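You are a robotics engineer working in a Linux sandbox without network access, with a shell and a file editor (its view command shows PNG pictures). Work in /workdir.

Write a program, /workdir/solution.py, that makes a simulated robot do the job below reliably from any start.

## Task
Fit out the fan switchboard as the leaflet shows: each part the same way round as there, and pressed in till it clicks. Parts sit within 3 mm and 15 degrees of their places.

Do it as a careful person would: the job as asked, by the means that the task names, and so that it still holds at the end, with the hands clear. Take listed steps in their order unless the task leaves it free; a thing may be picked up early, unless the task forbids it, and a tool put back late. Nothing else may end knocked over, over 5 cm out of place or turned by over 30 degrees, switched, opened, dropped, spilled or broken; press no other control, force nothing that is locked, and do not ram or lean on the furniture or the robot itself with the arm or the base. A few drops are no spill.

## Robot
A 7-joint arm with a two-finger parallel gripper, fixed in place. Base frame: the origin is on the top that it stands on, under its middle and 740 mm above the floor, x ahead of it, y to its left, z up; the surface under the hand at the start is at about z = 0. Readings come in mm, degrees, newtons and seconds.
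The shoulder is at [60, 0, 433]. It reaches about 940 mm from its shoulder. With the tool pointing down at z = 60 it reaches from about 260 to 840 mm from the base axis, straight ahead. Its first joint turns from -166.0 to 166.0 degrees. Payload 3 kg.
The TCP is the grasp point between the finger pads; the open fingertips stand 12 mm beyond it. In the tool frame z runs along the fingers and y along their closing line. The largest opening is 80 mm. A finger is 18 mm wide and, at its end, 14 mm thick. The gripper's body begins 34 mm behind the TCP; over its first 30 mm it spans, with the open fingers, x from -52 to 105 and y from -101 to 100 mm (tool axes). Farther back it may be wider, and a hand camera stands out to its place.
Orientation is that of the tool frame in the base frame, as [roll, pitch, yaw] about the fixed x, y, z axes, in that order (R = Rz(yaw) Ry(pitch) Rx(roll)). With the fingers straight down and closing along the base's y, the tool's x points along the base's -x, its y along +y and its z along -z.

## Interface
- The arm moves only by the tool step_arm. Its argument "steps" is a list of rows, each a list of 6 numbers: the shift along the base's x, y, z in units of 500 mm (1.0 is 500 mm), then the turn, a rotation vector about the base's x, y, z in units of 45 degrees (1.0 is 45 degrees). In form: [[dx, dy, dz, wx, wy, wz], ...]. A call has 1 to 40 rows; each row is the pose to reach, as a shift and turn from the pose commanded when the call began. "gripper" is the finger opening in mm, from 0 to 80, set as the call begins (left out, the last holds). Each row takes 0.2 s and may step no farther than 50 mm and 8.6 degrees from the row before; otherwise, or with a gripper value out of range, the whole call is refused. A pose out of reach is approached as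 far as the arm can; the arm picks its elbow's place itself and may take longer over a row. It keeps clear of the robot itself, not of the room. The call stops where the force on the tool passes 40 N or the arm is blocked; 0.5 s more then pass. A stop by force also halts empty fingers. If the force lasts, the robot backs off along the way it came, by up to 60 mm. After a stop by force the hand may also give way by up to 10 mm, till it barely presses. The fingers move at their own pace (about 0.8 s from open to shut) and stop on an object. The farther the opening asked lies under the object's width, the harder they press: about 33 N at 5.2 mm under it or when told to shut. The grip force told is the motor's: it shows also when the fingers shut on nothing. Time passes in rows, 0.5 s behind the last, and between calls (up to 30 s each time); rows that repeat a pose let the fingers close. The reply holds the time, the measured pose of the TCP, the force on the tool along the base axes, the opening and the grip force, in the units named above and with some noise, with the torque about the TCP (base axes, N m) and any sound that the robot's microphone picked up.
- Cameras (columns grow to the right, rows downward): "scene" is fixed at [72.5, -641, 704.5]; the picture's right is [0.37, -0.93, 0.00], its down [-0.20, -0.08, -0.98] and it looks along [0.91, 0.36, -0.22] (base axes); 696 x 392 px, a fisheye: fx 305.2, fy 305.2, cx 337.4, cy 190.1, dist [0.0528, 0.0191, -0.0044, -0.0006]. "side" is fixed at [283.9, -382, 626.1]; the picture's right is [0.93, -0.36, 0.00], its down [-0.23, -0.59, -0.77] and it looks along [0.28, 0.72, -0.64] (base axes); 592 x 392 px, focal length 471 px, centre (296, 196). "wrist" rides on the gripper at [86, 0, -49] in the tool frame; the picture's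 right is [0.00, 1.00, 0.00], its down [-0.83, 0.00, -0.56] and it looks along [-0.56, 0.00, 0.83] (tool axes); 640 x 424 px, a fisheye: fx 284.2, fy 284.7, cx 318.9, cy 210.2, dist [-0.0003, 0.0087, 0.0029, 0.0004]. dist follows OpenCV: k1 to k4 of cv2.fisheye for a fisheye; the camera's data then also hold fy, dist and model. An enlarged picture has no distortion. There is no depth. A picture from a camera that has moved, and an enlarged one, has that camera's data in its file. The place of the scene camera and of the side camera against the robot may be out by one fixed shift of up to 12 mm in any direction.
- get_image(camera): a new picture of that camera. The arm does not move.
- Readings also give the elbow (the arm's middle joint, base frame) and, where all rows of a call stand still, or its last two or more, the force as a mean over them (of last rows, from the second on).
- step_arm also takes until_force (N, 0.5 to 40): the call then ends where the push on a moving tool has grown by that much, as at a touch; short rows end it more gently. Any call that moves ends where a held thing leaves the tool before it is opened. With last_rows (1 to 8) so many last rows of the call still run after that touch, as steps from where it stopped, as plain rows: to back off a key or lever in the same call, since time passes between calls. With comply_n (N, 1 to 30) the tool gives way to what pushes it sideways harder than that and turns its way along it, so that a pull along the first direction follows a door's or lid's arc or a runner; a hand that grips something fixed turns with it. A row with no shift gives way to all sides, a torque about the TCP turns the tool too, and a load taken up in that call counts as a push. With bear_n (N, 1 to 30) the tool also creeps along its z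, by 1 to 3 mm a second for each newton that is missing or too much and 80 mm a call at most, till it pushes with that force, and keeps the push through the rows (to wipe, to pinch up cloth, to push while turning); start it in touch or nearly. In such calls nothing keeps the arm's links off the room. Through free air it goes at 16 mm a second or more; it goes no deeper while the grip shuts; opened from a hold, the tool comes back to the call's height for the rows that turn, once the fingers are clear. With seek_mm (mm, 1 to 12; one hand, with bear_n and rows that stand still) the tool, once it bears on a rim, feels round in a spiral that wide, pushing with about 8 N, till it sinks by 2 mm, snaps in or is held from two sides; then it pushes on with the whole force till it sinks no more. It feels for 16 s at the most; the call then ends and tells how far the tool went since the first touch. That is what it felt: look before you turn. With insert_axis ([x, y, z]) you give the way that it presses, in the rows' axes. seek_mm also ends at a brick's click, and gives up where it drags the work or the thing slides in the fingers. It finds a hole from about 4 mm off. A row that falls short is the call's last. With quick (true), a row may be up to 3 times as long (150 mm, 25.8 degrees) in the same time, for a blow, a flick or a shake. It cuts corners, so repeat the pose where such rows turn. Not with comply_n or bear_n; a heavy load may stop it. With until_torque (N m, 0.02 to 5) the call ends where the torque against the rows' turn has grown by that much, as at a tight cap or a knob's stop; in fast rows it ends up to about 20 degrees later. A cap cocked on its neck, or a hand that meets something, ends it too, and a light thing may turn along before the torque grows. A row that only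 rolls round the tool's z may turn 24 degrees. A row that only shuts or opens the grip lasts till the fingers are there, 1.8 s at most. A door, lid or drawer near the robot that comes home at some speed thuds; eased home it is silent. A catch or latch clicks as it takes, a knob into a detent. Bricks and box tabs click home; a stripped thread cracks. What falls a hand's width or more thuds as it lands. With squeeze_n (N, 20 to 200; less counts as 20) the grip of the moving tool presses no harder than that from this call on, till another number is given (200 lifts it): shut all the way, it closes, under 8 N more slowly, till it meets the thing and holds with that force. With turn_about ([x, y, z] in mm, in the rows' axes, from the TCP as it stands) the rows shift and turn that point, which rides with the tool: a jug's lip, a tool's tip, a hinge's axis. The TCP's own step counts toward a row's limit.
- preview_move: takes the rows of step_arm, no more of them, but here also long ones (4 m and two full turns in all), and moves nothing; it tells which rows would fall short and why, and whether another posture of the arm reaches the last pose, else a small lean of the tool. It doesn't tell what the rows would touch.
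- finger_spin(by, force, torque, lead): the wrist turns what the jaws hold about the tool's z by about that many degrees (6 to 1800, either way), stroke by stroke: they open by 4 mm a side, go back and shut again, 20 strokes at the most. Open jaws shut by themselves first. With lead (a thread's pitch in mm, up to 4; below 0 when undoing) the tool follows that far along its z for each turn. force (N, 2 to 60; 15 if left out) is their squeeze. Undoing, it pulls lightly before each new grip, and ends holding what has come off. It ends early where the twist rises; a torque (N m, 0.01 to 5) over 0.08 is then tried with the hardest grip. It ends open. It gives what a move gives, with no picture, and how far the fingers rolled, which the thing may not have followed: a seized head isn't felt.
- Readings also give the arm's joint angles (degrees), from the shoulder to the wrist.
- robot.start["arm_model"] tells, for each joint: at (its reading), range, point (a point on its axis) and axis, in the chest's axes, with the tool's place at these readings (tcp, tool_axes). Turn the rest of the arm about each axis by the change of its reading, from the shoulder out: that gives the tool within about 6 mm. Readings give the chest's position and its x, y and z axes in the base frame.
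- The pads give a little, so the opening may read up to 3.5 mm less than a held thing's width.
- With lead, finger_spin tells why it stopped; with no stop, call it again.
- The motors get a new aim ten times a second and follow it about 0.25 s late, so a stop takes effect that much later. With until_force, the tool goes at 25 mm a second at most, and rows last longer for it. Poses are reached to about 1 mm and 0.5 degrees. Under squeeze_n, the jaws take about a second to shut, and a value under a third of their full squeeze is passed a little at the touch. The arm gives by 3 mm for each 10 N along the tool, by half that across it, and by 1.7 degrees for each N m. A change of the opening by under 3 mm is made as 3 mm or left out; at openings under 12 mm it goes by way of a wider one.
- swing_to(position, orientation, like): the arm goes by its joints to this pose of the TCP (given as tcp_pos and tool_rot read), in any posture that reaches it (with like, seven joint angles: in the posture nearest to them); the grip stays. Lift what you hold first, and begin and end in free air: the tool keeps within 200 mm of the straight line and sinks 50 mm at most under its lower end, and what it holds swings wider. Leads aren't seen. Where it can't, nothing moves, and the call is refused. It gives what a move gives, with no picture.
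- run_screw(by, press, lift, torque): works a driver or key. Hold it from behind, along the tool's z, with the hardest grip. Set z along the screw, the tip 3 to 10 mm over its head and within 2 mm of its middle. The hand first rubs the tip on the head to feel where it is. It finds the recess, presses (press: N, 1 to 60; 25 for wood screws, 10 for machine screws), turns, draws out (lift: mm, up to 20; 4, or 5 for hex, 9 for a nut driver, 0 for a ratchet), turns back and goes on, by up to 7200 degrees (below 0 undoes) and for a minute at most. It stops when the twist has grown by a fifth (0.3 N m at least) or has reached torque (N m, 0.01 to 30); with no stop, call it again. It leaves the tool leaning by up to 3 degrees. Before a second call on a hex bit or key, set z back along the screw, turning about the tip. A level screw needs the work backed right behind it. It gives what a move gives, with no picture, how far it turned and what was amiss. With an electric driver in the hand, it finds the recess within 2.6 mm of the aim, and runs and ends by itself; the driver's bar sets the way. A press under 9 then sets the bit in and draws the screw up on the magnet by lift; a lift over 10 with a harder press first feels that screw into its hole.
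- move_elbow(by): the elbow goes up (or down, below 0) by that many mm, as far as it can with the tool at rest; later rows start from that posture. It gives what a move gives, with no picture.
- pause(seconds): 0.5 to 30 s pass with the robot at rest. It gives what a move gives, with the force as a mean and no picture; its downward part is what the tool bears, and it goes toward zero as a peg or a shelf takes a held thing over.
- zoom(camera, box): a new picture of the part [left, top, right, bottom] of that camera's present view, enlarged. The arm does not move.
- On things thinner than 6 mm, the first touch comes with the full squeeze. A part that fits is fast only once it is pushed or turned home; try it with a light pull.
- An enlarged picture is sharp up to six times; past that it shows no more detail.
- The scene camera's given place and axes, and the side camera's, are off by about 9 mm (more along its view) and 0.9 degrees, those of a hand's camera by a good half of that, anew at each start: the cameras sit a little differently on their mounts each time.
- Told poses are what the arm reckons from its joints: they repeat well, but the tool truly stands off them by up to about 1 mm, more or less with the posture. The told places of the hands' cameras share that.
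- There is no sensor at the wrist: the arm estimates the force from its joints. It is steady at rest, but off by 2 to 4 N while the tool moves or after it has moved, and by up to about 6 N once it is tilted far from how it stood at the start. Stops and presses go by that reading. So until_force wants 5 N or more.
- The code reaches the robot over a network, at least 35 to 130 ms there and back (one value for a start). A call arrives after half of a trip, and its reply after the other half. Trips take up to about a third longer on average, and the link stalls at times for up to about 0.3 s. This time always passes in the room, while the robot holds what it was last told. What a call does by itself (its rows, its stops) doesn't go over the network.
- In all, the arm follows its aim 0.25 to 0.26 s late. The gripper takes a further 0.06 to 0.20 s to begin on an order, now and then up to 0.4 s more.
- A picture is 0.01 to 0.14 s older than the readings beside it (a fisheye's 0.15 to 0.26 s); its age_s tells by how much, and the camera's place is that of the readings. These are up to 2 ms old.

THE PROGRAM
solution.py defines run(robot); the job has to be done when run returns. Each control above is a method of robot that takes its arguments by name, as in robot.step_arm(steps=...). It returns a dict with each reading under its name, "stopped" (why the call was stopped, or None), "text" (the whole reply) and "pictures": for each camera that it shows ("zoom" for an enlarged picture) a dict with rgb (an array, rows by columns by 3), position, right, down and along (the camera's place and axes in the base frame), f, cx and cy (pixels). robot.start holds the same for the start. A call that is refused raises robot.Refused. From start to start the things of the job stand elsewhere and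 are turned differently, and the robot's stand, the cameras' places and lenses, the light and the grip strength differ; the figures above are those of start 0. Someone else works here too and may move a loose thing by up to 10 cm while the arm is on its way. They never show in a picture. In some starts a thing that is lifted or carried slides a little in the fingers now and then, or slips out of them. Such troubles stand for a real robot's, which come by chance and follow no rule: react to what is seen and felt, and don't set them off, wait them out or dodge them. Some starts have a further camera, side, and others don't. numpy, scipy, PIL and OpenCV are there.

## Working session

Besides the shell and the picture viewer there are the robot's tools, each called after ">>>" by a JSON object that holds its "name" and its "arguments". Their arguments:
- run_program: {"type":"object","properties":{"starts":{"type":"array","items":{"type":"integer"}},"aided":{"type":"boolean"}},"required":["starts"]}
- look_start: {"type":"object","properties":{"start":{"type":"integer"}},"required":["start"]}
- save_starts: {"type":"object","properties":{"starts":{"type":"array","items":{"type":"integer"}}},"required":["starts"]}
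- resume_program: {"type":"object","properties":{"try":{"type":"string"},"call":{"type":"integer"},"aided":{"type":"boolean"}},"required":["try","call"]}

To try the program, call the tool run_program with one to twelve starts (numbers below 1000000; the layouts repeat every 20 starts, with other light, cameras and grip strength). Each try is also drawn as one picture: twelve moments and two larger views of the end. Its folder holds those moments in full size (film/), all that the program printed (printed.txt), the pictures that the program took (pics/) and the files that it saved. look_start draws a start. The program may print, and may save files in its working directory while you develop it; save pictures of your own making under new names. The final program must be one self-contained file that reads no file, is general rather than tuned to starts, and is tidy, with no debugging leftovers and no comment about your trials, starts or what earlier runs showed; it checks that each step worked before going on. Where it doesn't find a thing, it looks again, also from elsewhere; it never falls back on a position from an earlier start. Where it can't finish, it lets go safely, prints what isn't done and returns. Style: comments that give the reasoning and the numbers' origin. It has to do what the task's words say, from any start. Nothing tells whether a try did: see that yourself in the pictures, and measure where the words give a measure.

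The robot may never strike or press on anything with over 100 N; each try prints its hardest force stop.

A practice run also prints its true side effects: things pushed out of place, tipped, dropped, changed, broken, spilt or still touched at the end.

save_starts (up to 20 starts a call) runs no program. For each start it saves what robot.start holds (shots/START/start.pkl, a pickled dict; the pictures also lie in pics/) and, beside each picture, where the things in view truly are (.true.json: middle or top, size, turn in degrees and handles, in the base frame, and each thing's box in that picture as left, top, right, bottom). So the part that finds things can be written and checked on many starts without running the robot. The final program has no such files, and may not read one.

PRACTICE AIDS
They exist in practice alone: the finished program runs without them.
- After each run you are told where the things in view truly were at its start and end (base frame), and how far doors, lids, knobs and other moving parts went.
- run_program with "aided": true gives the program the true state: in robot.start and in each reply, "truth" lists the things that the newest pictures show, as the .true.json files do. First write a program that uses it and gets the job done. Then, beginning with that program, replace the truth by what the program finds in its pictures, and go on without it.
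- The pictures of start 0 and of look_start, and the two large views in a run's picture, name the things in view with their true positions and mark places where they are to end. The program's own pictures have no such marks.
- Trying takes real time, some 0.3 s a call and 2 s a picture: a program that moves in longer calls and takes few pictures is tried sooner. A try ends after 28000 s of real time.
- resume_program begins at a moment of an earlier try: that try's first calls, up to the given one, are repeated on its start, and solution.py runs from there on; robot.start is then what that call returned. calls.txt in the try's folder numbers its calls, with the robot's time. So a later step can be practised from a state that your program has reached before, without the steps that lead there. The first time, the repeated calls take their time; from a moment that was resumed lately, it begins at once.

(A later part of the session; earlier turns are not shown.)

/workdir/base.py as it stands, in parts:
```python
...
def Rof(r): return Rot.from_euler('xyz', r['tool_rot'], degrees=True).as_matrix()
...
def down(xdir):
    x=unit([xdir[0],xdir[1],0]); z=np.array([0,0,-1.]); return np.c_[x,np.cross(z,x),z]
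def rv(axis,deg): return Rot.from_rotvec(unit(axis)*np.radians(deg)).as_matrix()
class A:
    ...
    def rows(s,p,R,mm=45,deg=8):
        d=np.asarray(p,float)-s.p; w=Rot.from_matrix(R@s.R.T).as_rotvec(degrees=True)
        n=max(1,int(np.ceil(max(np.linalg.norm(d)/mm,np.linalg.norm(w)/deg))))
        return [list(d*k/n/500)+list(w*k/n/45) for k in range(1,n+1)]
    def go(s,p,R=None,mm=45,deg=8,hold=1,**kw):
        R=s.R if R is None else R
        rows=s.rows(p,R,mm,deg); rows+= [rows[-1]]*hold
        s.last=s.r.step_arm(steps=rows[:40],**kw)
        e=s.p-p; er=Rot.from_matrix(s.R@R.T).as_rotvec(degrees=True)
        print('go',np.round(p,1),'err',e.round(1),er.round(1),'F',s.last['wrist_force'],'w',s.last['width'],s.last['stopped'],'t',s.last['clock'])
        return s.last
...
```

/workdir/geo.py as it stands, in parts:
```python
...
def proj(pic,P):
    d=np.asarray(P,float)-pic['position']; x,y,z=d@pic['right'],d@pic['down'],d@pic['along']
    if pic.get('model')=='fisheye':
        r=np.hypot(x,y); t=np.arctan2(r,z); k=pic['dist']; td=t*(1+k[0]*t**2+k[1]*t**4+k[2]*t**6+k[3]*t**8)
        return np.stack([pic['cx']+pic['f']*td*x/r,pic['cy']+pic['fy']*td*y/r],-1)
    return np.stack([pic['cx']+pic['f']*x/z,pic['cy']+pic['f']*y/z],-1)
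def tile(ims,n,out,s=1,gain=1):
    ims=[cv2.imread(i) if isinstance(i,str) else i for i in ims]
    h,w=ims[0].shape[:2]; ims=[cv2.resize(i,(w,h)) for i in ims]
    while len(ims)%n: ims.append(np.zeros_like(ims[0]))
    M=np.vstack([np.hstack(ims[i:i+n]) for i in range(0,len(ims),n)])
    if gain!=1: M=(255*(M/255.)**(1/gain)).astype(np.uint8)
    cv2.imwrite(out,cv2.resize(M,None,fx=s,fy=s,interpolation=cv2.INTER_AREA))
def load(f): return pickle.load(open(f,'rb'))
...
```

View /workdir/v/a.png

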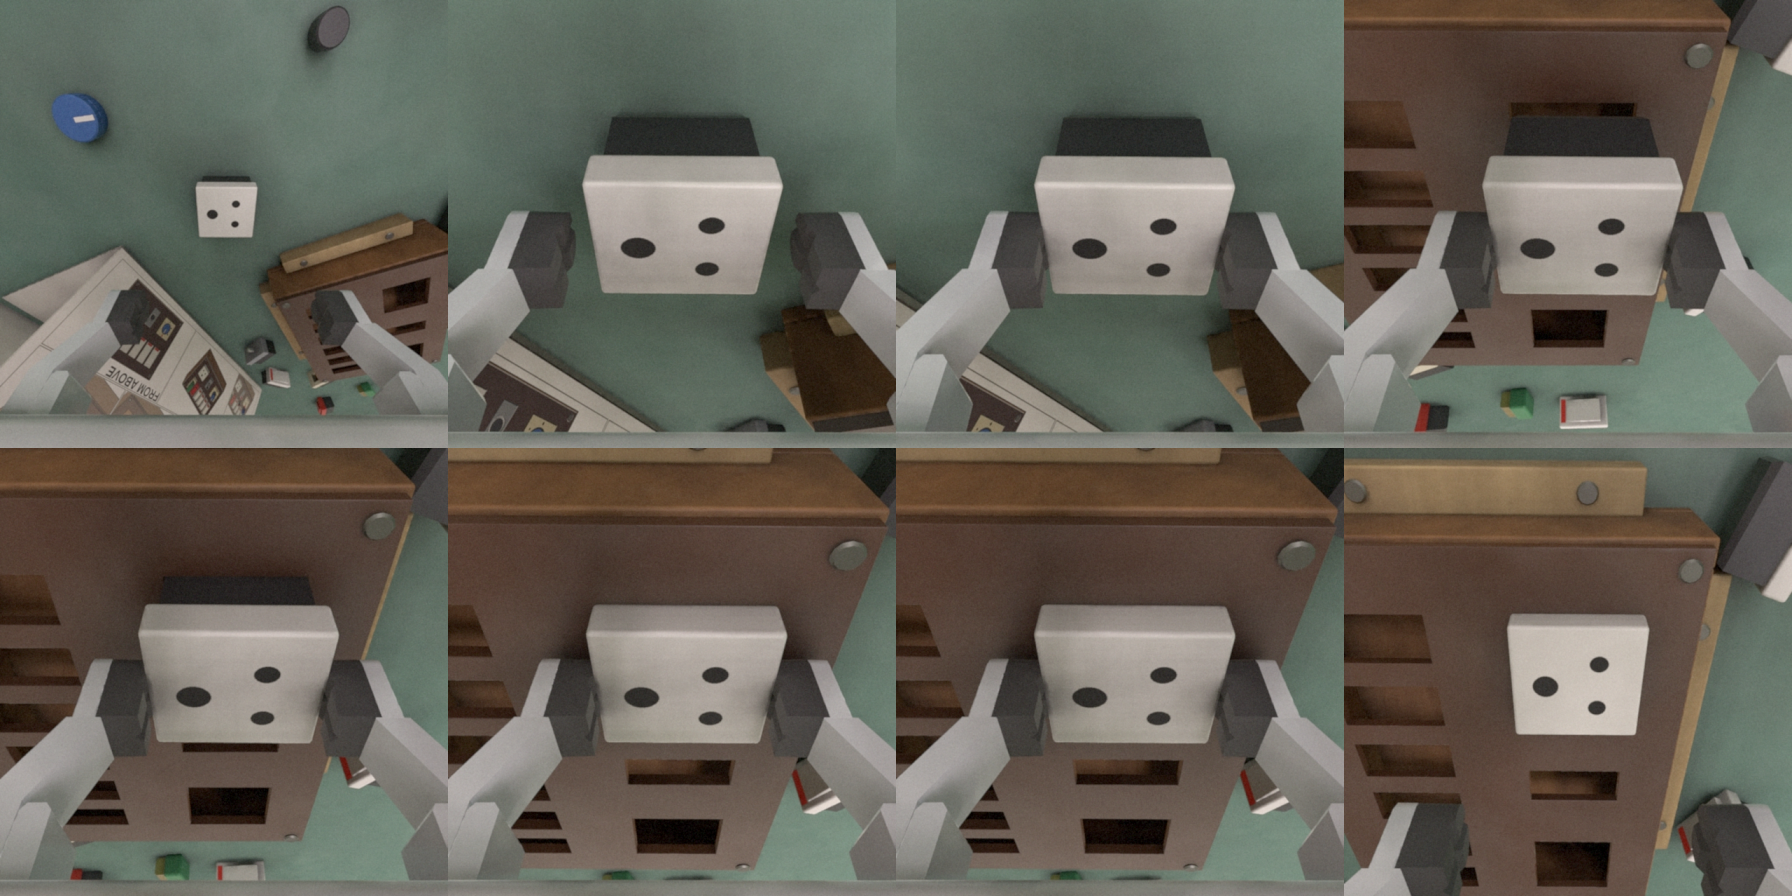

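```bash
cd /workdir; cat > kin.py <<'E'
import numpy as np
SHOULDER=np.array([60.,0,433]); UPPER,FORE,JOG,WRIST_OFF,WRIST_LEN=316.,384.,82.5,88.,207.
QLIM=np.array([[-164,164],[-99,99],[-164,164],[6,174],[-164,164],[-33,179],[-209,119.]])
def dot(a,b): return np.sum(a*b,-1)
def turn(v,axis,ang):
    c,s=np.cos(ang)[...,None],np.sin(ang)[...,None]
    return v*c+np.cross(axis,v)*s+axis*dot(axis,v)[...,None]*(1-c)
def angle_about(a,b,axis): return np.arctan2(dot(np.cross(a,b),axis),dot(a,b))
UP=np.array([0,0,1.])
def fk(q):
    q=np.radians(np.asarray(q,float)); q1,q2,q3,q4,q5,q6,q7=np.moveaxis(q,-1,0)
    m2=np.stack([-np.sin(q1),np.cos(q1),0*q1],-1)
    a3=turn(UP+0*m2,m2,q2); m4=turn(m2,a3,q3); a5=turn(a3,m4,q4); m6=turn(m4,a5,q5); z=turn(a5,m6,q6)
    E=SHOULDER+UPPER*a3+JOG*np.cross(m4,a3); W=E-JOG*np.cross(m4,a5)+FORE*a5
    u=np.cross(z,m6); x=turn(-u,z,q7)
    return W+WRIST_OFF*u+WRIST_LEN*z,np.stack([x,np.cross(z,x),z],-1),E,W,a5,m6
def ik_all(p,R,step=4):
    q7=np.radians(np.repeat(np.arange(QLIM[6,0],QLIM[6,1],step),2)); br=np.resize([1,-1],len(q7))
    x,y,z=(R[...,None,:,k] for k in range(3))
    u=y*np.sin(q7)[:,None]-x*np.cos(q7)[:,None]; m6=np.cross(u,z)
    d=p[...,None,:]-WRIST_LEN*z-WRIST_OFF*u-SHOULDER; L=np.linalg.norm(d,axis=-1); d=d/L[...,None]
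    lu,lf=np.hypot(UPPER,JOG),np.hypot(FORE,JOG); ou,of=np.arctan2(JOG,UPPER),np.arctan2(JOG,FORE)
    with np.errstate(invalid='ignore'):
        q4=np.arccos((L*L-lu*lu-lf*lf)/(2*lu*lf))+ou+of
        beta=np.arccos((L*L+lf*lf-lu*lu)/(2*L*lf))+of
        A,B=dot(z,d),dot(u,d)
        q6=np.arctan2(B,A)+br*np.arccos(np.cos(beta)/np.hypot(A,B))
    q6=(q6+np.pi/2)%(2*np.pi)-np.pi/2
    a5=z*np.cos(q6)[...,None]+u*np.sin(q6)[...,None]
    m4=np.cross(d,a5)/np.sin(beta)[...,None]; a3=turn(a5,m4,-q4)
    sg=np.sign(dot(np.cross(UP,a3),m4))
    q2=sg*np.arccos(np.clip(a3[...,2],-1,1)); q1=np.arctan2(sg*a3[...,1],sg*a3[...,0])
    m2=np.stack([-np.sin(q1),np.cos(q1),0*q1],-1)
    return np.degrees(np.stack([q1,q2,angle_about(m2,m4,a3),q4,angle_about(m4,m6,a5),q6,q7+0*q1],-1))
def best_q(p,R,step=2):
    Q=ik_all(np.asarray(p,float),R,step); mar=np.minimum(Q-QLIM[:,0],QLIM[:,1]-Q).min(-1)
    c=(Q[:,2]/40)**2+(Q[:,4]/90)**2+(np.maximum(0,20-mar)/10)**2; c[~(mar>0)]=np.inf
    k=np.argmin(c); return Q[k] if np.isfinite(c[k]) else None
E
python3 -c "
from kin import *
import pickle
from base import *
for s in range(0,20,3):
    d=pickle.load(open(f'shots/{s}/start.pkl','rb'))
    p,R,E,W,_,_=fk(d['joint angles']); print((p-d['tcp_pos']).round(1),Rot.from_matrix(R@Rof(d).T).as_rotvec(degrees=True).round(2),(E-d['elbow']).round(1),best_q(d['tcp_pos'],Rof(d)).round(0),d['joint angles'])
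Q=ik_all(p,R); ok=np.isfinite(Q).all(1); print(np.abs(fk(Q[ok])[0]-p).max(),np.abs(fk(Q[ok])[1]-R).max())
"
cat > p5.py <<'E'
import time
def run(robot):
    a=A(robot); t0=time.time()
    def J(tag): print('   ',tag,'q',np.round(a.last['joint angles']),'mine',np.round(best_q(a.p,a.R)) if best_q(a.p,a.R) is not None else None,'clock',a.last['clock'],'real',round(time.time()-t0,1))
    home=np.array([450,200,300.]); Rh=down([-1,0,0])
    for P in ([400,250,130],[560,420,130]):
      for az,tl in ((120,50),(-60,50),(30,45),(210,50)):
        a.go(home,Rh); J('home')
        h=np.array([np.cos(np.radians(az)),np.sin(np.radians(az)),0])
        R=rv(np.cross([0,0,-1],h),tl)@down(h)
        if best_q(P,R) is None or abs(best_q(P,R)[6]+45)>120: R=R@rv([0,0,1],180); 
        pr=robot.preview_move(steps=a.rows(P,R)); print(az,tl,pr['text'])
        a.go(P,R); J('rows')
        a.go(np.array(P)-[0,0,40],R); J('down')
        a.go(P,R)
        q=best_q(P,R)
        if q is not None:
            try:
                a.last=robot.swing_to(position=list(map(float,P)),orientation=list(Rot.from_matrix(R).as_euler('xyz',degrees=True)),like=list(q)); J('swing'); print(a.p-P)
                a.go(np.array(P)-[0,0,40],R); J('down')
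                a.go(P,R)
            except robot.Refused as e: print('refused',e)
        q=best_q(home,Rh)
        try:
            a.last=robot.swing_to(position=list(home),orientation=[180,0,180],like=list(q)); J('swinghome')
        except robot.Refused as e: print('refused',e)
    print(a.last['text'])
E
cat base.py kin.py p5.py > solution.py
```

```text
[0.1 0.1 0.4] [ 0.09 -0.03 -0.07] [-0.  -0.1 -0.3] [ 67. -19.  -1. 153.  -0.  45.  67.] [65.3, -18.9, 1.5, 153.4, 0.7, 45.4, 66.3]
[-0.  -0.4 -0.3] [-0.01  0.02  0.04] [-0.5  0.1 -0.3] [ 81. -19.  -0. 151.  -0.  47.  81.] [78.3, -18.7, 2.7, 151.5, 1.2, 47.2, 80.0]
[-0.3  0.3 -0.2] [-0.02 -0.01  0.1 ] [ 0.   0.3 -0.2] [ 14.  -1.  11. 133.   0.  48.  25.] [24.4, -1.3, 0.9, 133.0, 0.0, 48.3, 25.2]
[ 0.1  0.3 -0.2] [ 0.01 -0.04  0.09] [ 0.3  0.1 -0. ] [-24.   7.  -5. 139.   1.  34. -29.] [-66.7, 9.0, 37.6, 138.9, -9.7, 34.3, -21.4]
[0.1 0.3 0.1] [ 0.03  0.   -0.04] [ 0.  -0.  -0.5] [-22. -13.   1. 146.   0.  47. -21.] [16.7, -16.6, -37.5, 146.1, -13.6, 47.9, -10.4]
[-0.4  0.2 -0.5] [0.05 0.09 0.  ] [-0.3 -0.   0. ] [-31. -11.   2. 155.   1.  36. -29.] [-28.4, -11.3, 0.0, 155.2, 0.0, 36.2, -28.4]
[-0.1 -0.2  0.5] [-0.    0.01 -0.03] [ 0.3 -0.5 -0.3] [-87.  -6.   2. 138.   0.  48. -85.] [-84.2, -5.9, -0.5, 137.6, -0.1, 48.2, -84.7]
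1.0231815394945443e-12 2.4429243350443386e-15
```

>>> {"name": "run_program", "arguments": {"starts": [5]}}

```text
start 5: the program ran to its end; ended at 104 s after 67 calls; force stops 0; side effects: none; picture: runs/007_start5/film.png
truly, at the start (base frame, mm): white switch module middle [755.0, 381.0, 11.0], turned -102.0 degrees; white switch module middle [674.0, 145.0, 11.0], turned -154.0 degrees; white switch module middle [409.0, 346.0, 11.0], turned 93.0 degrees; white switch module middle [535.0, 5.0, 11.0], turned 123.0 degrees; red indicator module middle [490.0, 367.0, 11.0], turned 155.0 degrees; ivory fuse holder middle [627.0, 272.0, 11.0], turned 86.0 degrees; cream fan regulator middle [293.0, -41.0, 20.0], turned 53.0 degrees; grey dimmer module middle [233.0, 195.0, 11.0], turned 93.0 degrees; white socket module middle [185.0, 38.0, 15.0], turned -87.0 degrees; green fuse carrier middle [382.0, 263.0, 8.0], turned -35.0 degrees; blue regulator knob middle [281.0, 88.0, 8.0], turned 5.0 degrees; black dimmer knob middle [219.0, -86.0, 8.0], turned 83.0 degrees; fan switchboard middle [483.0, 153.0, 23.0], turned -135.0 degrees
truly, at the end (base frame, mm): white switch module middle [755.0, 381.0, 11.0], turned -102.0 degrees; white switch module middle [674.0, 145.0, 11.0], turned -154.0 degrees; white switch module middle [409.0, 346.0, 11.0], turned 93.0 degrees; white switch module middle [535.0, 5.0, 11.0], turned 123.0 degrees; red indicator module middle [490.0, 367.0, 11.0], turned 155.0 degrees; ivory fuse holder middle [627.0, 272.0, 11.0], turned 86.0 degrees; cream fan regulator middle [293.0, -41.0, 20.0], turned 53.0 degrees; grey dimmer module middle [233.0, 195.0, 11.0], turned 93.0 degrees; white socket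 module middle [185.0, 38.0, 15.0], turned -87.0 degrees; green fuse carrier middle [382.0, 263.0, 8.0], turned -35.0 degrees; blue regulator knob middle [281.0, 88.0, 8.0], turned 5.0 degrees; black dimmer knob middle [219.0, -86.0, 8.0], turned 83.0 degrees; fan switchboard middle [483.0, 153.0, 23.0], turned -135.0 degrees; leaflet middle [694.0, -58.0, 133.0], turned -135.0 degrees
-0.1  0. ] F [-2.4, 0.3, 0.6] w 80.0 None t 76.2
    rows q [ 76.  53. -33. 100. 164.   8.  51.] mine [  25.   44.   13.  105. -145.   17.  -37.] clock 76.2 real 31.3
go [560 420  90] err [0.  0.6 0.2] [-0.1 -0.2  0.1] F [-1.2, -0.5, 2.2] w 80.0 None t 77.2
    down q [ 78.  60. -35.  98. 164.  11.  55.] mine [  19.   50.   19.  103. -147.   22.  -41.] clock 77.2 real 32.0
go [560 420 130] err [ 0.7 -0.4 -0.1] [ 0.2  0.1 -0. ] F [-3.7, 0.9, -0.4] w 80.0 None t 78.1
    swing q [  25.   44.   13.  105. -145.   17.  -37.] mine [  25.   44.   13.  105. -145.   17.  -37.] clock 86.0 real 35.1
[-0.5  0.   0. ]
go [560 420  90] err [0.4 0.3 0.2] [-0.2 -0.1  0.2] F [-2.5, -0.3, -0.2] w 80.0 None t 87.0
    down q [  24.   50.   14.  102. -148.   19.  -36.] mine [  20.   50.   19.  103. -147.   21.  -41.] clock 87.0 real 35.8
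go [560 420 130] err [ 0.  -0.1  0.3] [ 0.1  0.2 -0.2] F [-1.9, 0.8, -0.1] w 80.0 None t 87.9
    swinghome q [ 22.  -6.   5. 148.   0.  38.  27.] mine [ 23.  -6.   4. 148.   0.  38.  27.] clock 92.3 real 37.8
go [450. 200. 300.] err [0.1 0.1 0. ] [0.2 0.1 0.1] F [-0.6, 0.5, 1.1] w 80.0 None t 93.3
    home q [ 22.  -6.   5. 148.   1.  38.  26.] mine [ 29.  -6.  -2. 148.  -0.  38.  27.] clock 93.3 real 38.5
210 50 would fall short: row 16, 17, 18, 19, 20 (row 16: joint 2, 7 at its end (1 is at the shoulder); short by 13.0 mm and 7.0 degrees; no clear posture reaches the last pose from here; it does with the tool turned by [22.0, -12.0, -16.0] degrees about the base axes)
go [560 420 130] err [-26.6 -54.6  42.2] [15.6  4.2 33.5] F [1.1, -0.6, 2.7] w 80.0 None t 98.0
    rows q [ 79.  97. -90.  63.  69. 122. 119.] mine [  19.   63.   34.   66.  -32.  104. -195.] clock 98.0 real 40.6
go [560 420  90] err [-26.7 -53.6  80.5] [15.5  4.1 33. ] F [0.8, -1.0, 2.3] w 80.0 None t 99.6
    down q [ 78.  99. -93.  62.  72. 124. 119.] mine [  20.   63.   33.   66.  -31.  103. -195.] clock 99.6 real 41.6
go [560 420 130] err [-26.6 -53.7  40.5] [15.5  4.1 33. ] F [0.8, -1.0, 2.3] w 80.0 None t 100.4
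    swinghome q [ 27.  -6.   1. 148.  -0.  38.  27.] mine [ 24.  -6.   3. 148.   0.  38.  27.] clock 104.1 real 43.4
clock: 104.1
tcp_pos: [449.9, 199.9, 300.2]
tool_rot: [-179.9, 0.1, 179.9]
wrist_force: [1.4, -1.5, 0.7]
torque: [0.25, 0.17, -0.12]
width: 80.0
finger_force: 0.0
joint angles: [26.6, -6.4, 0.6, 147.9, -0.1, 38.5, 27.4]
elbow: [101.0, 22.0, 756.0]
chest position: [-0.1, -0.1, 433.0]
chest axes: [[1.0, 0.0, 0.0], [0.0, 1.0, 0.0], [0.0, 0.0, 1.0]]
```

```bash
cd /workdir; cut -c1-330 runs/007_start5/printed.txt | grep -v '^go.*err \[ *-\?0\.'
```

```text
    home q [ 41.  -7. -14. 148.  -3.  39.  29.] mine [ 27.  -6.  -0. 148.   0.  39.  27.] clock 2.0 real 0.7
120 50 every row is in reach
    rows q [ 33.  28. -11. 138.  74.  58.  17.] mine [ 17.  27.   5. 138.  69.  52.  19.] clock 4.8 real 1.7
    down q [ 32.  35. -10. 134.  77.  57.  13.] mine [ 18.  34.   3. 135.  72.  51.  15.] clock 5.8 real 2.1
    swing q [ 17.  27.   4. 138.  68.  52.  19.] mine [ 20.  27.   2. 138.  69.  53.  19.] clock 8.0 real 3.2
[-0.3  0.  -0.6]
    down q [ 16.  34.   5. 135.  71.  50.  15.] mine [ 15.  34.   7. 135.  70.  49.  15.] clock 9.0 real 3.6
    swinghome q [ 26.  -6.   1. 148.   0.  39.  27.] mine [ 27.  -6.   0. 148.   0.  39.  27.] clock 12.3 real 4.7
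    home q [ 26.  -6.   1. 148.   0.  38.  27.] mine [ 26.  -6.   1. 148.   0.  39.  27.] clock 13.3 real 5.4
-60 50 every row is in reach
    rows q [ 42.  30.   8. 133. -61.  61. -17.] mine [ 60.  29.  -8. 134. -54.  55. -21.] clock 17.3 real 7.0
    down q [ 43.  36.   7. 130. -63.  59. -14.] mine [ 56.  36.  -5. 131. -57.  54. -17.] clock 18.3 real 7.6
    swing q [ 58.  29.  -7. 134. -55.  55. -21.] mine [ 59.  29.  -7. 134. -54.  55. -21.] clock 20.4 real 8.4
[-0.1 -0.4  0.1]
    down q [ 58.  36.  -6. 131. -56.  53. -18.] mine [ 55.  36.  -4. 131. -57.  54. -17.] clock 21.4 real 8.8
    swinghome q [ 32.  -6.  -5. 148.  -1.  38.  28.] mine [ 26.  -6.   1. 148.   0.  38.  27.] clock 24.4 real 10.1
    home q [ 32.  -6.  -5. 148.  -1.  38.  28.] mine [ 27.  -6.   0. 148.   0.  38.  27.] clock 25.4 real 10.5
30 45 every row is in reach
    rows q [ 128.  -63. -119.  154. -162.   52.  106.] mine [149.  95. -54. 153. 161.  48. -57.] clock 30.0 real 12.1
    down q [ 139.  -56. -126.  151. -164.   50.  119.] mine None clock 31.1 real 12.8
refused it found no way there; nothing moved
    swinghome q [ 27.  -6.   0. 148.  -0.  38.  27.] mine [ 24.  -6.   3. 148.   0.  39.  27.] clock 36.6 real 14.9
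    home q [ 27.  -6.  -0. 148.   1.  38.  27.] mine [ 30.  -6.  -3. 148.   0.  38.  27.] clock 37.6 real 15.5
210 50 every row is in reach
    rows q [ 30.  40.   5. 111.   0.  79.   5.] mine [ 34.  39.   1. 111.   3.  79.   3.] clock 40.0 real 16.4
    down q [ 30.  45.   5. 110.   0.  76.   5.] mine [ 33.  45.   2. 109.   2.  76.   3.] clock 41.0 real 16.8
    swing q [ 32.  39.   3. 112.   2.  79.   4.] mine [ 33.  39.   2. 112.   3.  79.   3.] clock 42.9 real 17.8
[-0.2  0.  -0.5]
    down q [ 32.  45.   3. 109.   2.  76.   4.] mine [ 34.  45.   1. 109.   3.  76.   3.] clock 43.8 real 18.1
    swinghome q [ 30.  -6.  -3. 148.  -0.  39.  28.] mine [ 26.  -6.   1. 148.   0.  39.  27.] clock 46.9 real 19.2
    home q [ 30.  -6.  -3. 148.  -0.  38.  27.] mine [ 27.  -6.   1. 148.   0.  38.  27.] clock 47.8 real 19.5
120 50 every row is in reach
go [560 420 130] err [-1.3  0.3 -0.2] [0.1 0.2 0.2] F [0.6, -0.5, 0.8] w 80.0 None t 50.7
    rows q [20. 50. 12. 96. 55. 53. 46.] mine [22. 50.  9. 96. 57. 55. 45.] clock 50.7 real 20.8
    down q [20. 55. 12. 93. 55. 52. 44.] mine [22. 55.  9. 93. 57. 53. 43.] clock 51.6 real 21.1
    swing q [22. 50.  8. 96. 58. 55. 45.] mine [23. 49.  8. 96. 58. 55. 45.] clock 53.5 real 21.8
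[0.6 0.1 0.3]
    down q [22. 55.  9. 93. 58. 53. 43.] mine [22. 55.  9. 93. 58. 53. 43.] clock 54.5 real 22.5
    swinghome q [ 25.  -6.   2. 148.   0.  38.  27.] mine [ 25.  -6.   2. 148.   0.  38.  27.] clock 57.8 real 23.8
    home q [ 25.  -6.   2. 148.   0.  38.  27.] mine [ 24.  -7.   3. 148.   0.  38.  27.] clock 58.7 real 24.2
-60 50 every row is in reach
    rows q [ 47.  57.   7.  81. -53.  77. -39.] mine [ 56.  56.  -7.  81. -43.  71. -43.] clock 62.8 real 25.9
    down q [ 47.  62.   6.  78. -54.  75. -38.] mine [ 59.  62. -10.  79. -40.  68. -43.] clock 63.7 real 26.3
    swing q [ 56.  56.  -6.  82. -44.  71. -43.] mine [ 55.  56.  -5.  82. -44.  71. -43.] clock 65.8 real 27.3
[ 0.1 -0.4 -0.3]
    down q [ 56.  62.  -6.  78. -44.  70. -41.] mine [ 56.  62.  -6.  78. -44.  70. -41.] clock 66.8 real 27.6
go [560 420 130] err [ 1.3 -0.3  0.8] [ 0.1  0.2 -0.4] F [-0.1, -0.5, 2.2] w 80.0 None t 67.7
    swinghome q [ 30.  -6.  -4. 148.  -0.  38.  27.] mine [ 29.  -6.  -2. 148.  -0.  39.  27.] clock 70.4 real 29.0
    home q [ 30.  -6.  -3. 148.  -1.  38.  28.] mine [ 23.  -6.   5. 148.   1.  38.  27.] clock 71.3 real 29.6
30 45 every row is in reach
go [560 420 130] err [-1.   0.1  0.1] [-0.  -0.1  0. ] F [-2.4, 0.3, 0.6] w 80.0 None t 76.2
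    rows q [ 76.  53. -33. 100. 164.   8.  51.] mine [  25.   44.   13.  105. -145.   17.  -37.] clock 76.2 real 31.3
    down q [ 78.  60. -35.  98. 164.  11.  55.] mine [  19.   50.   19.  103. -147.   22.  -41.] clock 77.2 real 32.0
    swing q [  25.   44.   13.  105. -145.   17.  -37.] mine [  25.   44.   13.  105. -145.   17.  -37.] clock 86.0 real 35.1
[-0.5  0.   0. ]
    down q [  24.   50.   14.  102. -148.   19.  -36.] mine [  20.   50.   19.  103. -147.   21.  -41.] clock 87.0 real 35.8
    swinghome q [ 22.  -6.   5. 148.   0.  38.  27.] mine [ 23.  -6.   4. 148.   0.  38.  27.] clock 92.3 real 37.8
    home q [ 22.  -6.   5. 148.   1.  38.  26.] mine [ 29.  -6.  -2. 148.  -0.  38.  27.] clock 93.3 real 38.5
210 50 would fall short: row 16, 17, 18, 19, 20 (row 16: joint 2, 7 at its end (1 is at the shoulder); short by 13.0 mm and 7.0 degrees; no clear posture reaches the last pose from here; it does with the tool turned by [22.0, -12.0, -16.0] degrees about the base axes)
go [560 420 130] err [-26.6 -54.6  42.2] [15.6  4.2 33.5] F [1.1, -0.6, 2.7] w 80.0 None t 98.0
    rows q [ 79.  97. -90.  63.  69. 122. 119.] mine [  19.   63.   34.   66.  -32.  104. -195.] clock 98.0 real 40.6
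go [560 420  90] err [-26.7 -53.6  80.5] [15.5  4.1 33. ] F [0.8, -1.0, 2.3] w 80.0 None t 99.6
    down q [ 78.  99. -93.  62.  72. 124. 119.] mine [  20.   63.   33.   66.  -31.  103. -195.] clock 99.6 real 41.6
go [560 420 130] err [-26.6 -53.7  40.5] [15.5  4.1 33. ] F [0.8, -1.0, 2.3] w 80.0 None t 100.4
    swinghome q [ 27.  -6.   1. 148.  -0.  38.  27.] mine [ 24.  -6.   3. 148.   0.  38.  27.] clock 104.1 real 43.4
clock: 104.1
tcp_pos: [449.9, 199.9, 300.2]
tool_rot: [-179.9, 0.1, 179.9]
wrist_force: [1.4, -1.5, 0.7]
torque: [0.25, 0.17, -0.12]
width: 80.0
finger_force: 0.0
joint angles: [26.6, -6.4, 0.6, 147.9, -0.1, 38.5, 27.4]
elbow: [101.0, 22.0, 756.0]
chest position: [-0.1, -0.1, 433.0]
chest axes: [[1.0, 0.0, 0.0], [0.0, 1.0, 0.0], [0.0, 0.0, 1.0]]
```

```bash
cd /workdir; cat > p6.py <<'E'
def run(robot):
    a=A(robot)
    def row(p,R): return list((np.array(p)-a.p)/500)+list(Rot.from_matrix(R@a.R.T).as_rotvec(degrees=True)/45)
    az=np.radians(35); h=np.array([np.cos(az),np.sin(az),0]); S=np.array([60,0,0.])
    for tl in (30,38,45):
        R=rv(np.cross([0,0,-1],h),tl)@down(-h)
        a.go(S+h*700+[0,0,150],R)
        rs=np.arange(820,860,2.)
        pr=robot.preview_move(steps=[row(S+h*r+[0,0,15],R) for r in rs]); print(tl,pr['text'],'mine',max([r for r in rs if best_q(S+h*r+[0,0,15],R) is not None]))
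    R=rv(np.cross([0,0,-1],h),40)@down(-h)
    for r in (800,830,845,855,860,865,870,880):
        a.go(S+h*r+[0,0,50],R); print(r,a.last['joint angles'],np.linalg.norm(fk(a.last['joint angles'])[3]-SHOULDER))
    print(a.last['text'])
    a.go(S+h*700+[0,0,150],R)
    for azd in (17,-30,-60,50):
      az=np.radians(azd); h=np.array([np.cos(az),np.sin(az),0])
      for tl in (0,15,30,45):
        R=rv(np.cross([0,0,-1],-h),tl)@down(h if 0 else -h)
        R=R@rv([0,0,1],-180 if tl>25 else 0)
        P=S+h*330+[0,0,330]
        if azd==17 or 1:
            q=best_q(P,R)
            try: a.last=robot.swing_to(position=list(P),orientation=list(Rot.from_matrix(R).as_euler('xyz',degrees=True)),like=list(q))
            except Exception as e: print('ref',e); continue
        rs=np.arange(300,90,-10.)
        pr=robot.preview_move(steps=[row(S+h*r+[0,0,25],R) for r in rs]); print(azd,tl,pr['text'][:17],pr['text'][pr['text'].find('('):][:150],'mine',min([r for r in rs if best_q(S+h*r+[0,0,25],R) is not None]))
E
cat base.py kin.py p6.py > solution.py
```

```text
(no output)
```

>>> {"name": "run_program", "arguments": {"starts": [16]}}

```text
start 16: the program ran to its end; ended at 73 s after 47 calls; force stops 0; side effects: none; picture: runs/008_start16/film.png
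truly, at the start (base frame, mm): white switch module middle [520.0, 374.0, 11.0], turned 11.0 degrees; white switch module middle [271.0, 214.0, 11.0], turned -117.0 degrees; white switch module middle [411.0, -64.0, 11.0], turned -85.0 degrees; white switch module middle [719.0, 319.0, 11.0], turned 138.0 degrees; red indicator module middle [781.0, 155.0, 11.0], turned 136.0 degrees; ivory fuse holder middle [606.0, 360.0, 11.0], turned 75.0 degrees; cream fan regulator middle [290.0, 5.0, 20.0], turned -88.0 degrees; grey dimmer module middle [301.0, -177.0, 11.0], turned 74.0 degrees; white socket module middle [231.0, 59.0, 15.0], turned -14.0 degrees; green fuse carrier middle [630.0, 86.0, 8.0], turned 107.0 degrees; blue regulator knob middle [257.0, -84.0, 8.0], turned -67.0 degrees; black dimmer knob middle [318.0, 175.0, 8.0], turned 7.0 degrees; fan switchboard middle [448.0, 118.0, 23.0], turned -135.0 degrees; leaflet middle [644.0, -93.0, 133.0], turned -136.0 degrees
truly, at the end (base frame, mm): white switch module middle [520.0, 374.0, 11.0], turned 11.0 degrees; white switch module middle [271.0, 214.0, 11.0], turned -117.0 degrees; white switch module middle [411.0, -64.0, 11.0], turned -85.0 degrees; white switch module middle [719.0, 319.0, 11.0], turned 138.0 degrees; red indicator module middle [781.0, 155.0, 11.0], turned 136.0 degrees; ivory fuse holder middle [606.0, 360.0, 11.0], turned 75.0 degrees; cream fan regulator middle [290.0, 5.0, 20.0], turned -88.0 degrees; grey dimmer module middle [301.0, -177.0, 11.0], turned 74.0 degrees; white socket module middle [231.0, 59.0, 15.0], turned -14.0 degrees; green fuse carrier middle [630.0, 86.0, 8.0], turned 107.0 degrees; blue regulator knob middle [257.0, -84.0, 8.0], turned -67.0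 degrees; black dimmer knob middle [318.0, 175.0, 8.0], turned 7.0 degrees; fan switchboard middle [448.0, 118.0, 23.0], turned -135.0 degrees
e arm would meet the robot's body; short by 9.0 mm and 0.0 degrees; no clear posture reaches the last pose from here) mine 100.0
17 30 would fall short: (row 20: the arm would meet the robot's body; short by 10.0 mm and 0.0 degrees; no clear posture reaches the last pose from here; it does with the too mine 100.0
17 45 would fall short: (row 21: the arm would meet the robot's body; short by 4.0 mm and 0.0 degrees; no clear posture reaches the last pose from here; it does with the tool mine 100.0
-30 0 would fall short: (row 9: joint 6 at its end (1 is at the shoulder); short by 8.0 mm and 0.0 degrees; no clear posture reaches the last pose from here) mine 100.0
-30 15 would fall short: (row 13: the arm would meet the robot's body; short by 9.0 mm and 0.0 degrees; no clear posture reaches the last pose from here) mine 100.0
-30 30 would fall short: (row 18: the arm would meet the robot's body; short by 6.0 mm and 0.0 degrees; no clear posture reaches the last pose from here) mine 100.0
-30 45 would fall short: (row 20: the arm would meet the robot's body; short by 12.0 mm and 0.0 degrees; no clear posture reaches the last pose from here; it does with the too mine 100.0
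-60 0 would fall short: (row 5: the arm would meet the robot's body; short by 5.0 mm and 0.0 degrees; no clear posture reaches the last pose from here) mine 100.0
-60 15 would fall short: (row 8: the arm would meet the robot's body; short by 6.0 mm and 0.0 degrees; no clear posture reaches the last pose from here) mine 100.0
-60 30 would fall short: (row 14: the arm would meet the robot's body; short by 9.0 mm and 0.0 degrees; no clear posture reaches the last pose from here) mine 100.0
-60 45 would fall short: (row 16: the arm would meet the robot's body; short by 11.0 mm and 0.0 degrees; no clear posture reaches the last pose from here) mine 100.0
50 0 would fall short: (row 6: the arm would meet the robot's body; short by 11.0 mm and 0.0 degrees; no clear posture reaches the last pose from here) mine 100.0
50 15 would fall short: (row 9: the arm would meet the robot's body; short by 11.0 mm and 0.0 degrees; no clear posture reaches the last pose from here) mine 100.0
50 30 would fall short: (row 10: the arm would meet the robot's body; short by 7.0 mm and 0.0 degrees; no clear posture reaches the last pose from here) mine 100.0
50 45 would fall short: (row 11: the arm would meet the robot's body; short by 5.0 mm and 0.0 degrees; no clear posture reaches the last pose from here) mine 100.0
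```

```bash
cd /workdir; cut -c1-400 runs/008_start16/printed.txt | head -32
```

```text
go [633.4 401.5 150. ] err [-0.7  0.2  0. ] [ 0.1 -0.  -0. ] F [0.1, 0.8, -1.3] w 80.0 None t 2.4
30 would fall short: row 13, 14, 15, 16, 17, 18, 19, 20 (row 13: the arm is stretched; short by 4.0 mm and 0.0 degrees; no clear posture reaches the last pose from here) mine 840.0
go [633.4 401.5 150. ] err [ 0.7 -0.3 -0.2] [-0.2  0.1  0. ] F [0.1, 1.5, -1.3] w 80.0 None t 3.6
38 would fall short: row 16, 17, 18, 19, 20 (row 16: joint 2 at its end (1 is at the shoulder); short by 4.0 mm and 0.0 degrees; no clear posture reaches the last pose from here) mine 846.0
go [633.4 401.5 150. ] err [-0.2 -0.3  0.3] [-0.1  0.1 -0. ] F [0.5, 2.1, -0.5] w 80.0 None t 4.8
45 would fall short: row 15, 16, 17, 18, 19, 20 (row 15: joint 2 at its end (1 is at the shoulder); short by 4.0 mm and 0.0 degrees; no clear posture reaches the last pose from here) mine 844.0
go [715.3 458.9  50. ] err [-0.  -0.2 -0.5] [ 0.3 -0.2  0. ] F [0.2, 2.1, -1.4] w 80.0 None t 6.6
800 [33.8, 75.4, -1.3, 72.4, -14.4, -8.3, 14.1] 663.5386620527012
go [739.9 476.1  50. ] err [0.2 1.  0.6] [-0.2 -0.1  0. ] F [0.2, 0.0, -1.0] w 80.0 None t 7.6
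830 [32.7, 81.4, 1.4, 59.2, -14.6, -0.7, 11.9] 690.9637062734556
go [752.2 484.7  50. ] err [ 0.2 -0.8 -0.6] [0.2 0.  0. ] F [0.3, 0.1, -0.5] w 80.0 None t 8.7
845 [31.7, 85.9, 3.9, 50.7, -14.4, 3.5, 9.6] 703.8430821646284
go [760.4 490.4  50. ] err [-0.2 -0.2 -0.5] [-0.2  0.1 -0. ] F [-0.5, 0.2, -0.1] w 80.0 None t 9.9
855 [31.8, 90.0, 5.0, 42.5, -13.9, 8.0, 8.0] 712.6340881181985
go [764.5 493.3  50. ] err [0.3 0.4 0.5] [-0.3  0.2 -0. ] F [-0.3, 1.4, 1.0] w 80.0 None t 11.0
860 [32.0, 93.8, 6.2, 35.2, -13.2, 11.6, 6.3] 717.4192001028267
go [768.6 496.1  50. ] err [-1.5 -1.3  1.1] [ 0.3  0.1 -0. ] F [-0.2, 1.4, 0.1] w 80.0 None t 12.2
865 [33.5, 98.8, 4.3, 26.0, -6.4, 15.2, 1.9] 719.3386288856891
go [772.7 499.   50. ] err [-5.7 -4.2  1.1] [0.4 0.  0.1] F [-0.1, 1.4, 0.1] w 80.0 None t 13.0
870 [33.5, 98.8, 4.3, 26.0, -6.4, 15.2, 2.0] 719.3386288856891
go [780.9 504.7  50. ] err [-13.8  -9.9   1.1] [0.4 0.  0.1] F [-0.2, 1.4, 0.1] w 80.0 None t 13.8
880 [33.5, 98.8, 4.3, 26.0, -6.4, 15.2, 2.0] 719.3386288856891
clock: 13.8
tcp_pos: [767.1, 494.8, 51.1]
tool_rot: [179.6, 40.2, -145.2]
wrist_force: [-0.2, 1.4, 0.1]
torque: [-0.05, -0.03, -0.12]
width: 80.0
finger_force: 0.1
joint angles: [33.5, 98.8, 4.3, 26.0, -6.4, 15.2, 2.0]
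elbow: [306.1, 170.9, 303.2]
out of reach, approached as far as the arm can: row 1 (row 1: joint 2 at its end (1 is at the shoulder); short by 17.0 mm and 0.0 degrees)
```

```bash
cd /workdir; cat > fitlib.py <<'E'
import numpy as np, cv2
from scipy.spatial import ConvexHull
from scipy.spatial.transform import Rotation
from geo import proj
def dot(a,b): return np.sum(a*b,-1)
def unit(v): v=np.asarray(v,float); return v/np.linalg.norm(v,axis=-1,keepdims=True)
def pose(p=(0,0,0),rv=(0,0,0)):
    T=np.eye(4); T[:3,:3]=Rotation.from_rotvec(rv,degrees=True).as_matrix(); T[:3,3]=p; return T
def apply(T,P): return P@T[:3,:3].T+T[:3,3]
class Solid:
    def __init__(s,pts,r=0):
        s.pts=np.array(pts,float); s.r=r; h=ConvexHull(s.pts); E=[]
        s.planes=np.unique(h.equations.round(6),axis=0)
        for f,(tri,nb) in enumerate(zip(h.simplices,h.neighbors)):
            for k in range(3):
                n1,n2=h.equations[f,:3],h.equations[nb[k],:3]
                if nb[k]>f and n1@n2<0.9999: E.append((s.pts[tri[k-1]],s.pts[tri[k-2]],n1,n2))
        s.edges=np.array(E)
    def blocks(s,P,eye):
        d0=P@s.planes[:,:3].T+s.planes[:,3]-0.7*s.r+0.02; dd=(eye-P)@s.planes[:,:3].T
        with np.errstate(divide='ignore',invalid='ignore'): t=-d0/dd
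        return np.maximum(np.where(dd<0,t,0).max(1),0)<np.where(dd>=0,t,1).min(1)
def box(w,l,z0,z1,r=0,x=0,y=0):
    return Solid([(x+a*(w/2-r),y+b*(l/2-r),z) for a in(-1,1) for b in(-1,1) for z in(z0+r,z1-r)],r)
def plug(w,l,h,cx,cz):
    return Solid([(a*x,b*l/2,z) for a in(-1,1) for b in(-1,1) for x,z in((w/2-cx,0),(w/2,cz),(w/2,h))])
def drum(d,z0,z1,r=0,x=0,y=0,n=32):
    a=np.arange(n)*2*np.pi/n
    return Solid([(x+(d/2-r)*np.cos(t),y+(d/2-r)*np.sin(t),z) for t in a for z in(z0+r,z1-r)],r)
def outline(solids,eye,counts=None,step=1.5):
    out=[]
    for s in solids:
        a,b,n1,n2=s.edges.transpose(1,0,2); v=eye-a
        for k in np.flatnonzero((dot(n1,v)>0)!=(dot(n2,v)>0)):
            L=np.linalg.norm(b[k]-a[k]); n=max(1,int(L/step)); 
            P=a[k]+(b[k]-a[k])*((np.arange(n)+.5)/n)[:,None]
            N=unit(np.cross(b[k]-a[k],v[k])); N=N*np.sign(N@(n1[k]+n2[k]))
            P=P+s.r*N; vis=np.ones(n,bool)
            for o in solids:
                if o is not s: vis&=~o.blocks(P,eye)
            out.append(np.c_[P,np.tile(N,(n,1))][vis])
    o=np.vstack(out); return o[:,:3],o[:,3:]
def match(pic,P,N,reach):
    if 'log' not in pic: pic['log']=cv2.GaussianBlur(np.log(pic['rgb'].astype(np.float32)+25),(0,0),1.0)
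    t=np.linspace(-reach,reach,41)
    view=unit(P-pic['position']); T=np.cross(N,view)
    G=P[:,None,None]+N[:,None,None]*t[None,:,None,None]+T[:,None,None]*np.array([-.5,0,.5])[None,None,:,None]
    uv=proj(pic,G).astype(np.float32)
    c=cv2.remap(pic['log'],uv[...,0].reshape(len(P),-1),uv[...,1].reshape(len(P),-1),cv2.INTER_CUBIC).reshape(len(P),41,3,3).mean(2)
    px=np.linalg.norm(uv[:,-1,1]-uv[:,0,1],axis=1)/40
    g=np.linalg.norm(c[:,2:]-c[:,:-2],axis=2)/(2*px[:,None])
    k=np.argmax(g*np.exp(-.5*(t[1:-1]/reach)**2),1); i=np.arange(len(P))
    off=t[1:-1][k]; ok=(k>0)&(k<38)&(g[i,k]>0.02)&(uv.min((1,2,3))>1)&(uv.max((1,2,3))<638)
    return P+N*off[:,None],off,ok,g[i,k]
E
cat > shapes_fit.py <<'E'
from fitlib import *; from geo import *; import json,tr
from scipy.optimize import least_squares
d='runs/005_start5/'
P0=dict(bw=19,bl=39,bh=22,cx=2.5,cz=2.5,fw=23,fl=45,ft=30,r=.8,rw=16,ry0=-17,ry1=17,rh=35,lw=13,ll=26,lh=34,sd=6,sy=0,sh=40,
 cw=16,cl=32,ch=26,cr=1.5,pw=10,pl=24,ph=10,pcx=2,pcz=2,hw=11,hl=25,kd=28,kh=16,kr=.8,ww=46,wb=42,slw=20.2,sll=40.3,pitch=30.6,ry=36.5,lx=64,wl=43.3,BW=220,BL=160,BH=46)
def shape(n,p):
    g=type('o',(),p)
    base=[plug(g.bw,g.bl,g.bh,g.cx,g.cz),box(g.fw,g.fl,g.bh,g.ft,g.r if n!='ivory_fuse_holder' else .3)]
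    if n=='white_switch_module': return base+[Solid([(a*g.rw/2,y,z) for a in(-1,1) for y,z in((g.ry0,g.ft-1),(g.ry0,g.ft+.3),(g.ry1-.7,g.rh),(g.ry1,g.ft-1))])]
    if n=='red_indicator_module': return base+[box(g.lw,g.ll,g.ft-2,g.lh,1.2)]
    if n=='ivory_fuse_holder': return base+[box(g.hw,g.hl,g.ft,g.ft+.05)]
    if n=='grey_dimmer_module': return base+[drum(g.sd,g.ft-1,g.sh,.6,y=g.sy)]
    if n=='green_fuse_carrier': return [plug(g.pw,g.pl,g.ph,g.pcx,g.pcz),box(g.cw,g.cl,g.ph,g.ch,g.cr)]
    if n=='cream_fan_regulator': return [plug(g.wb,g.bl,g.bh,g.cx,g.cz),box(g.ww,g.fl,g.bh,g.ft,g.r)]
    if n=='blue_regulator_knob': return [drum(g.kd,0,g.kh,g.kr)]
    if n=='fan_switchboard': return [box(g.BW,g.BL,g.BH-.05,g.BH)]+[box(g.slw,g.sll,g.BH,g.BH+.05,x=(k-2.5)*g.pitch,y=g.ry) for k in range(6)]+[box(w,g.sll,g.BH,g.BH+.05,x=x,y=-g.ry) for x,w in((-g.lx,g.wl),(0,g.slw),(g.lx,g.wl))]
obj={'white_switch_module':(535,5,-57,83,True),'red_indicator_module':(490,367,-25,83,0),'ivory_fuse_holder':(627,272,-94,83,0),'grey_dimmer_module':(233,195,-87,83,0),'green_fuse_carrier':(382,263,145,90,0),'cream_fan_regulator':(293,-41,53,0,0),'blue_regulator_knob':(281,88,5,0,0),'fan_switchboard':(483,153,-135,0,0)}
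def draw(pic,P,ok=None):
    im=pic['rgb'][:,:,::-1].copy()
    for k,u in enumerate(proj(pic,P)): cv2.circle(im,(int(u[0]*16),int(u[1]*16)),20,(0,255,255) if ok is None or ok[k] else (0,0,255),-1,cv2.LINE_AA,4)
    return im
def rigid(pic,solids,T,reaches):
    for reach in reaches:
        eye=apply(np.linalg.inv(T),pic['position']); P,N=outline(solids,eye)
        P=apply(T,P); N=N@T[:3,:3].T; Q,off,ok,g=match(pic,P,N,reach); c=P.mean(0)
        J=np.c_[N,np.cross(P-c,N)*np.pi/180]; x=np.zeros(6)
        for _ in range(5):
            w=ok/(1+((off-J@x)/(reach*.25))**2); x=np.linalg.solve(J.T@(J*w[:,None])+np.eye(6)*(.02 if reach<2 else .5),J.T@(w*off))
        T=pose(c+x[:3],x[3:])@pose(-c)@T
    return T,P,ok&(abs(off)<.3)
views=[];ims=[]
for n,(x,y,yaw,tl,fl) in obj.items():
    h={'white_switch_module':35,'red_indicator_module':34,'ivory_fuse_holder':30,'grey_dimmer_module':40,'green_fuse_carrier':26}.get(n,0)
    T=pose((x,y,11 if tl==83 else 8 if tl else 0),(0,0,yaw))@pose(rv=(0,tl,0))@pose((0,0,-h/2),(0,0,180 if fl else 0))
    for k in range(4):
        pic=load(d+f'{n}{k}.pkl')['pic']; best=None
        for dx in(-4,0,4):
          for dy in(-4,0,4):
            r=rigid(pic,shape(n,P0),pose((dx,dy,0))@T,[4,4,3,3,2,1.5,1,1])
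            if best is None or r[2].mean()>best[2].mean(): best=r
        print(n,k,best[2].mean().round(2)); views.append((n,pic,best[0])); ims.append(draw(pic,best[1],best[2]))
tile(ims[:16],4,'v/a.png',.7); tile(ims[16:],4,'v/b.png',.7)
pickle.dump(views,open('views.pkl','wb'))
E
time python3 shapes_fit.py
```

```text
white_switch_module 0 0.76
white_switch_module 1 0.67
white_switch_module 2 0.69
white_switch_module 3 0.62
red_indicator_module 0 0.86
red_indicator_module 1 0.63
red_indicator_module 2 0.63
red_indicator_module 3 0.75
ivory_fuse_holder 0 0.75
ivory_fuse_holder 1 0.58
ivory_fuse_holder 2 0.66
ivory_fuse_holder 3 0.65
grey_dimmer_module 0 0.62
grey_dimmer_module 1 0.68
grey_dimmer_module 2 0.53
grey_dimmer_module 3 0.77
green_fuse_carrier 0 0.88
green_fuse_carrier 1 0.67
green_fuse_carrier 2 0.91
green_fuse_carrier 3 0.66
cream_fan_regulator 0 0.96
cream_fan_regulator 1 0.76
cream_fan_regulator 2 0.84
cream_fan_regulator 3 0.79
blue_regulator_knob 0 1.0
blue_regulator_knob 1 0.92
blue_regulator_knob 2 0.9
blue_regulator_knob 3 0.94
fan_switchboard 0 0.85
fan_switchboard 1 0.88
fan_switchboard 2 0.85
fan_switchboard 3 0.87
real	0m30.782s
user	0m29.207s
sys	0m2.292s
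```

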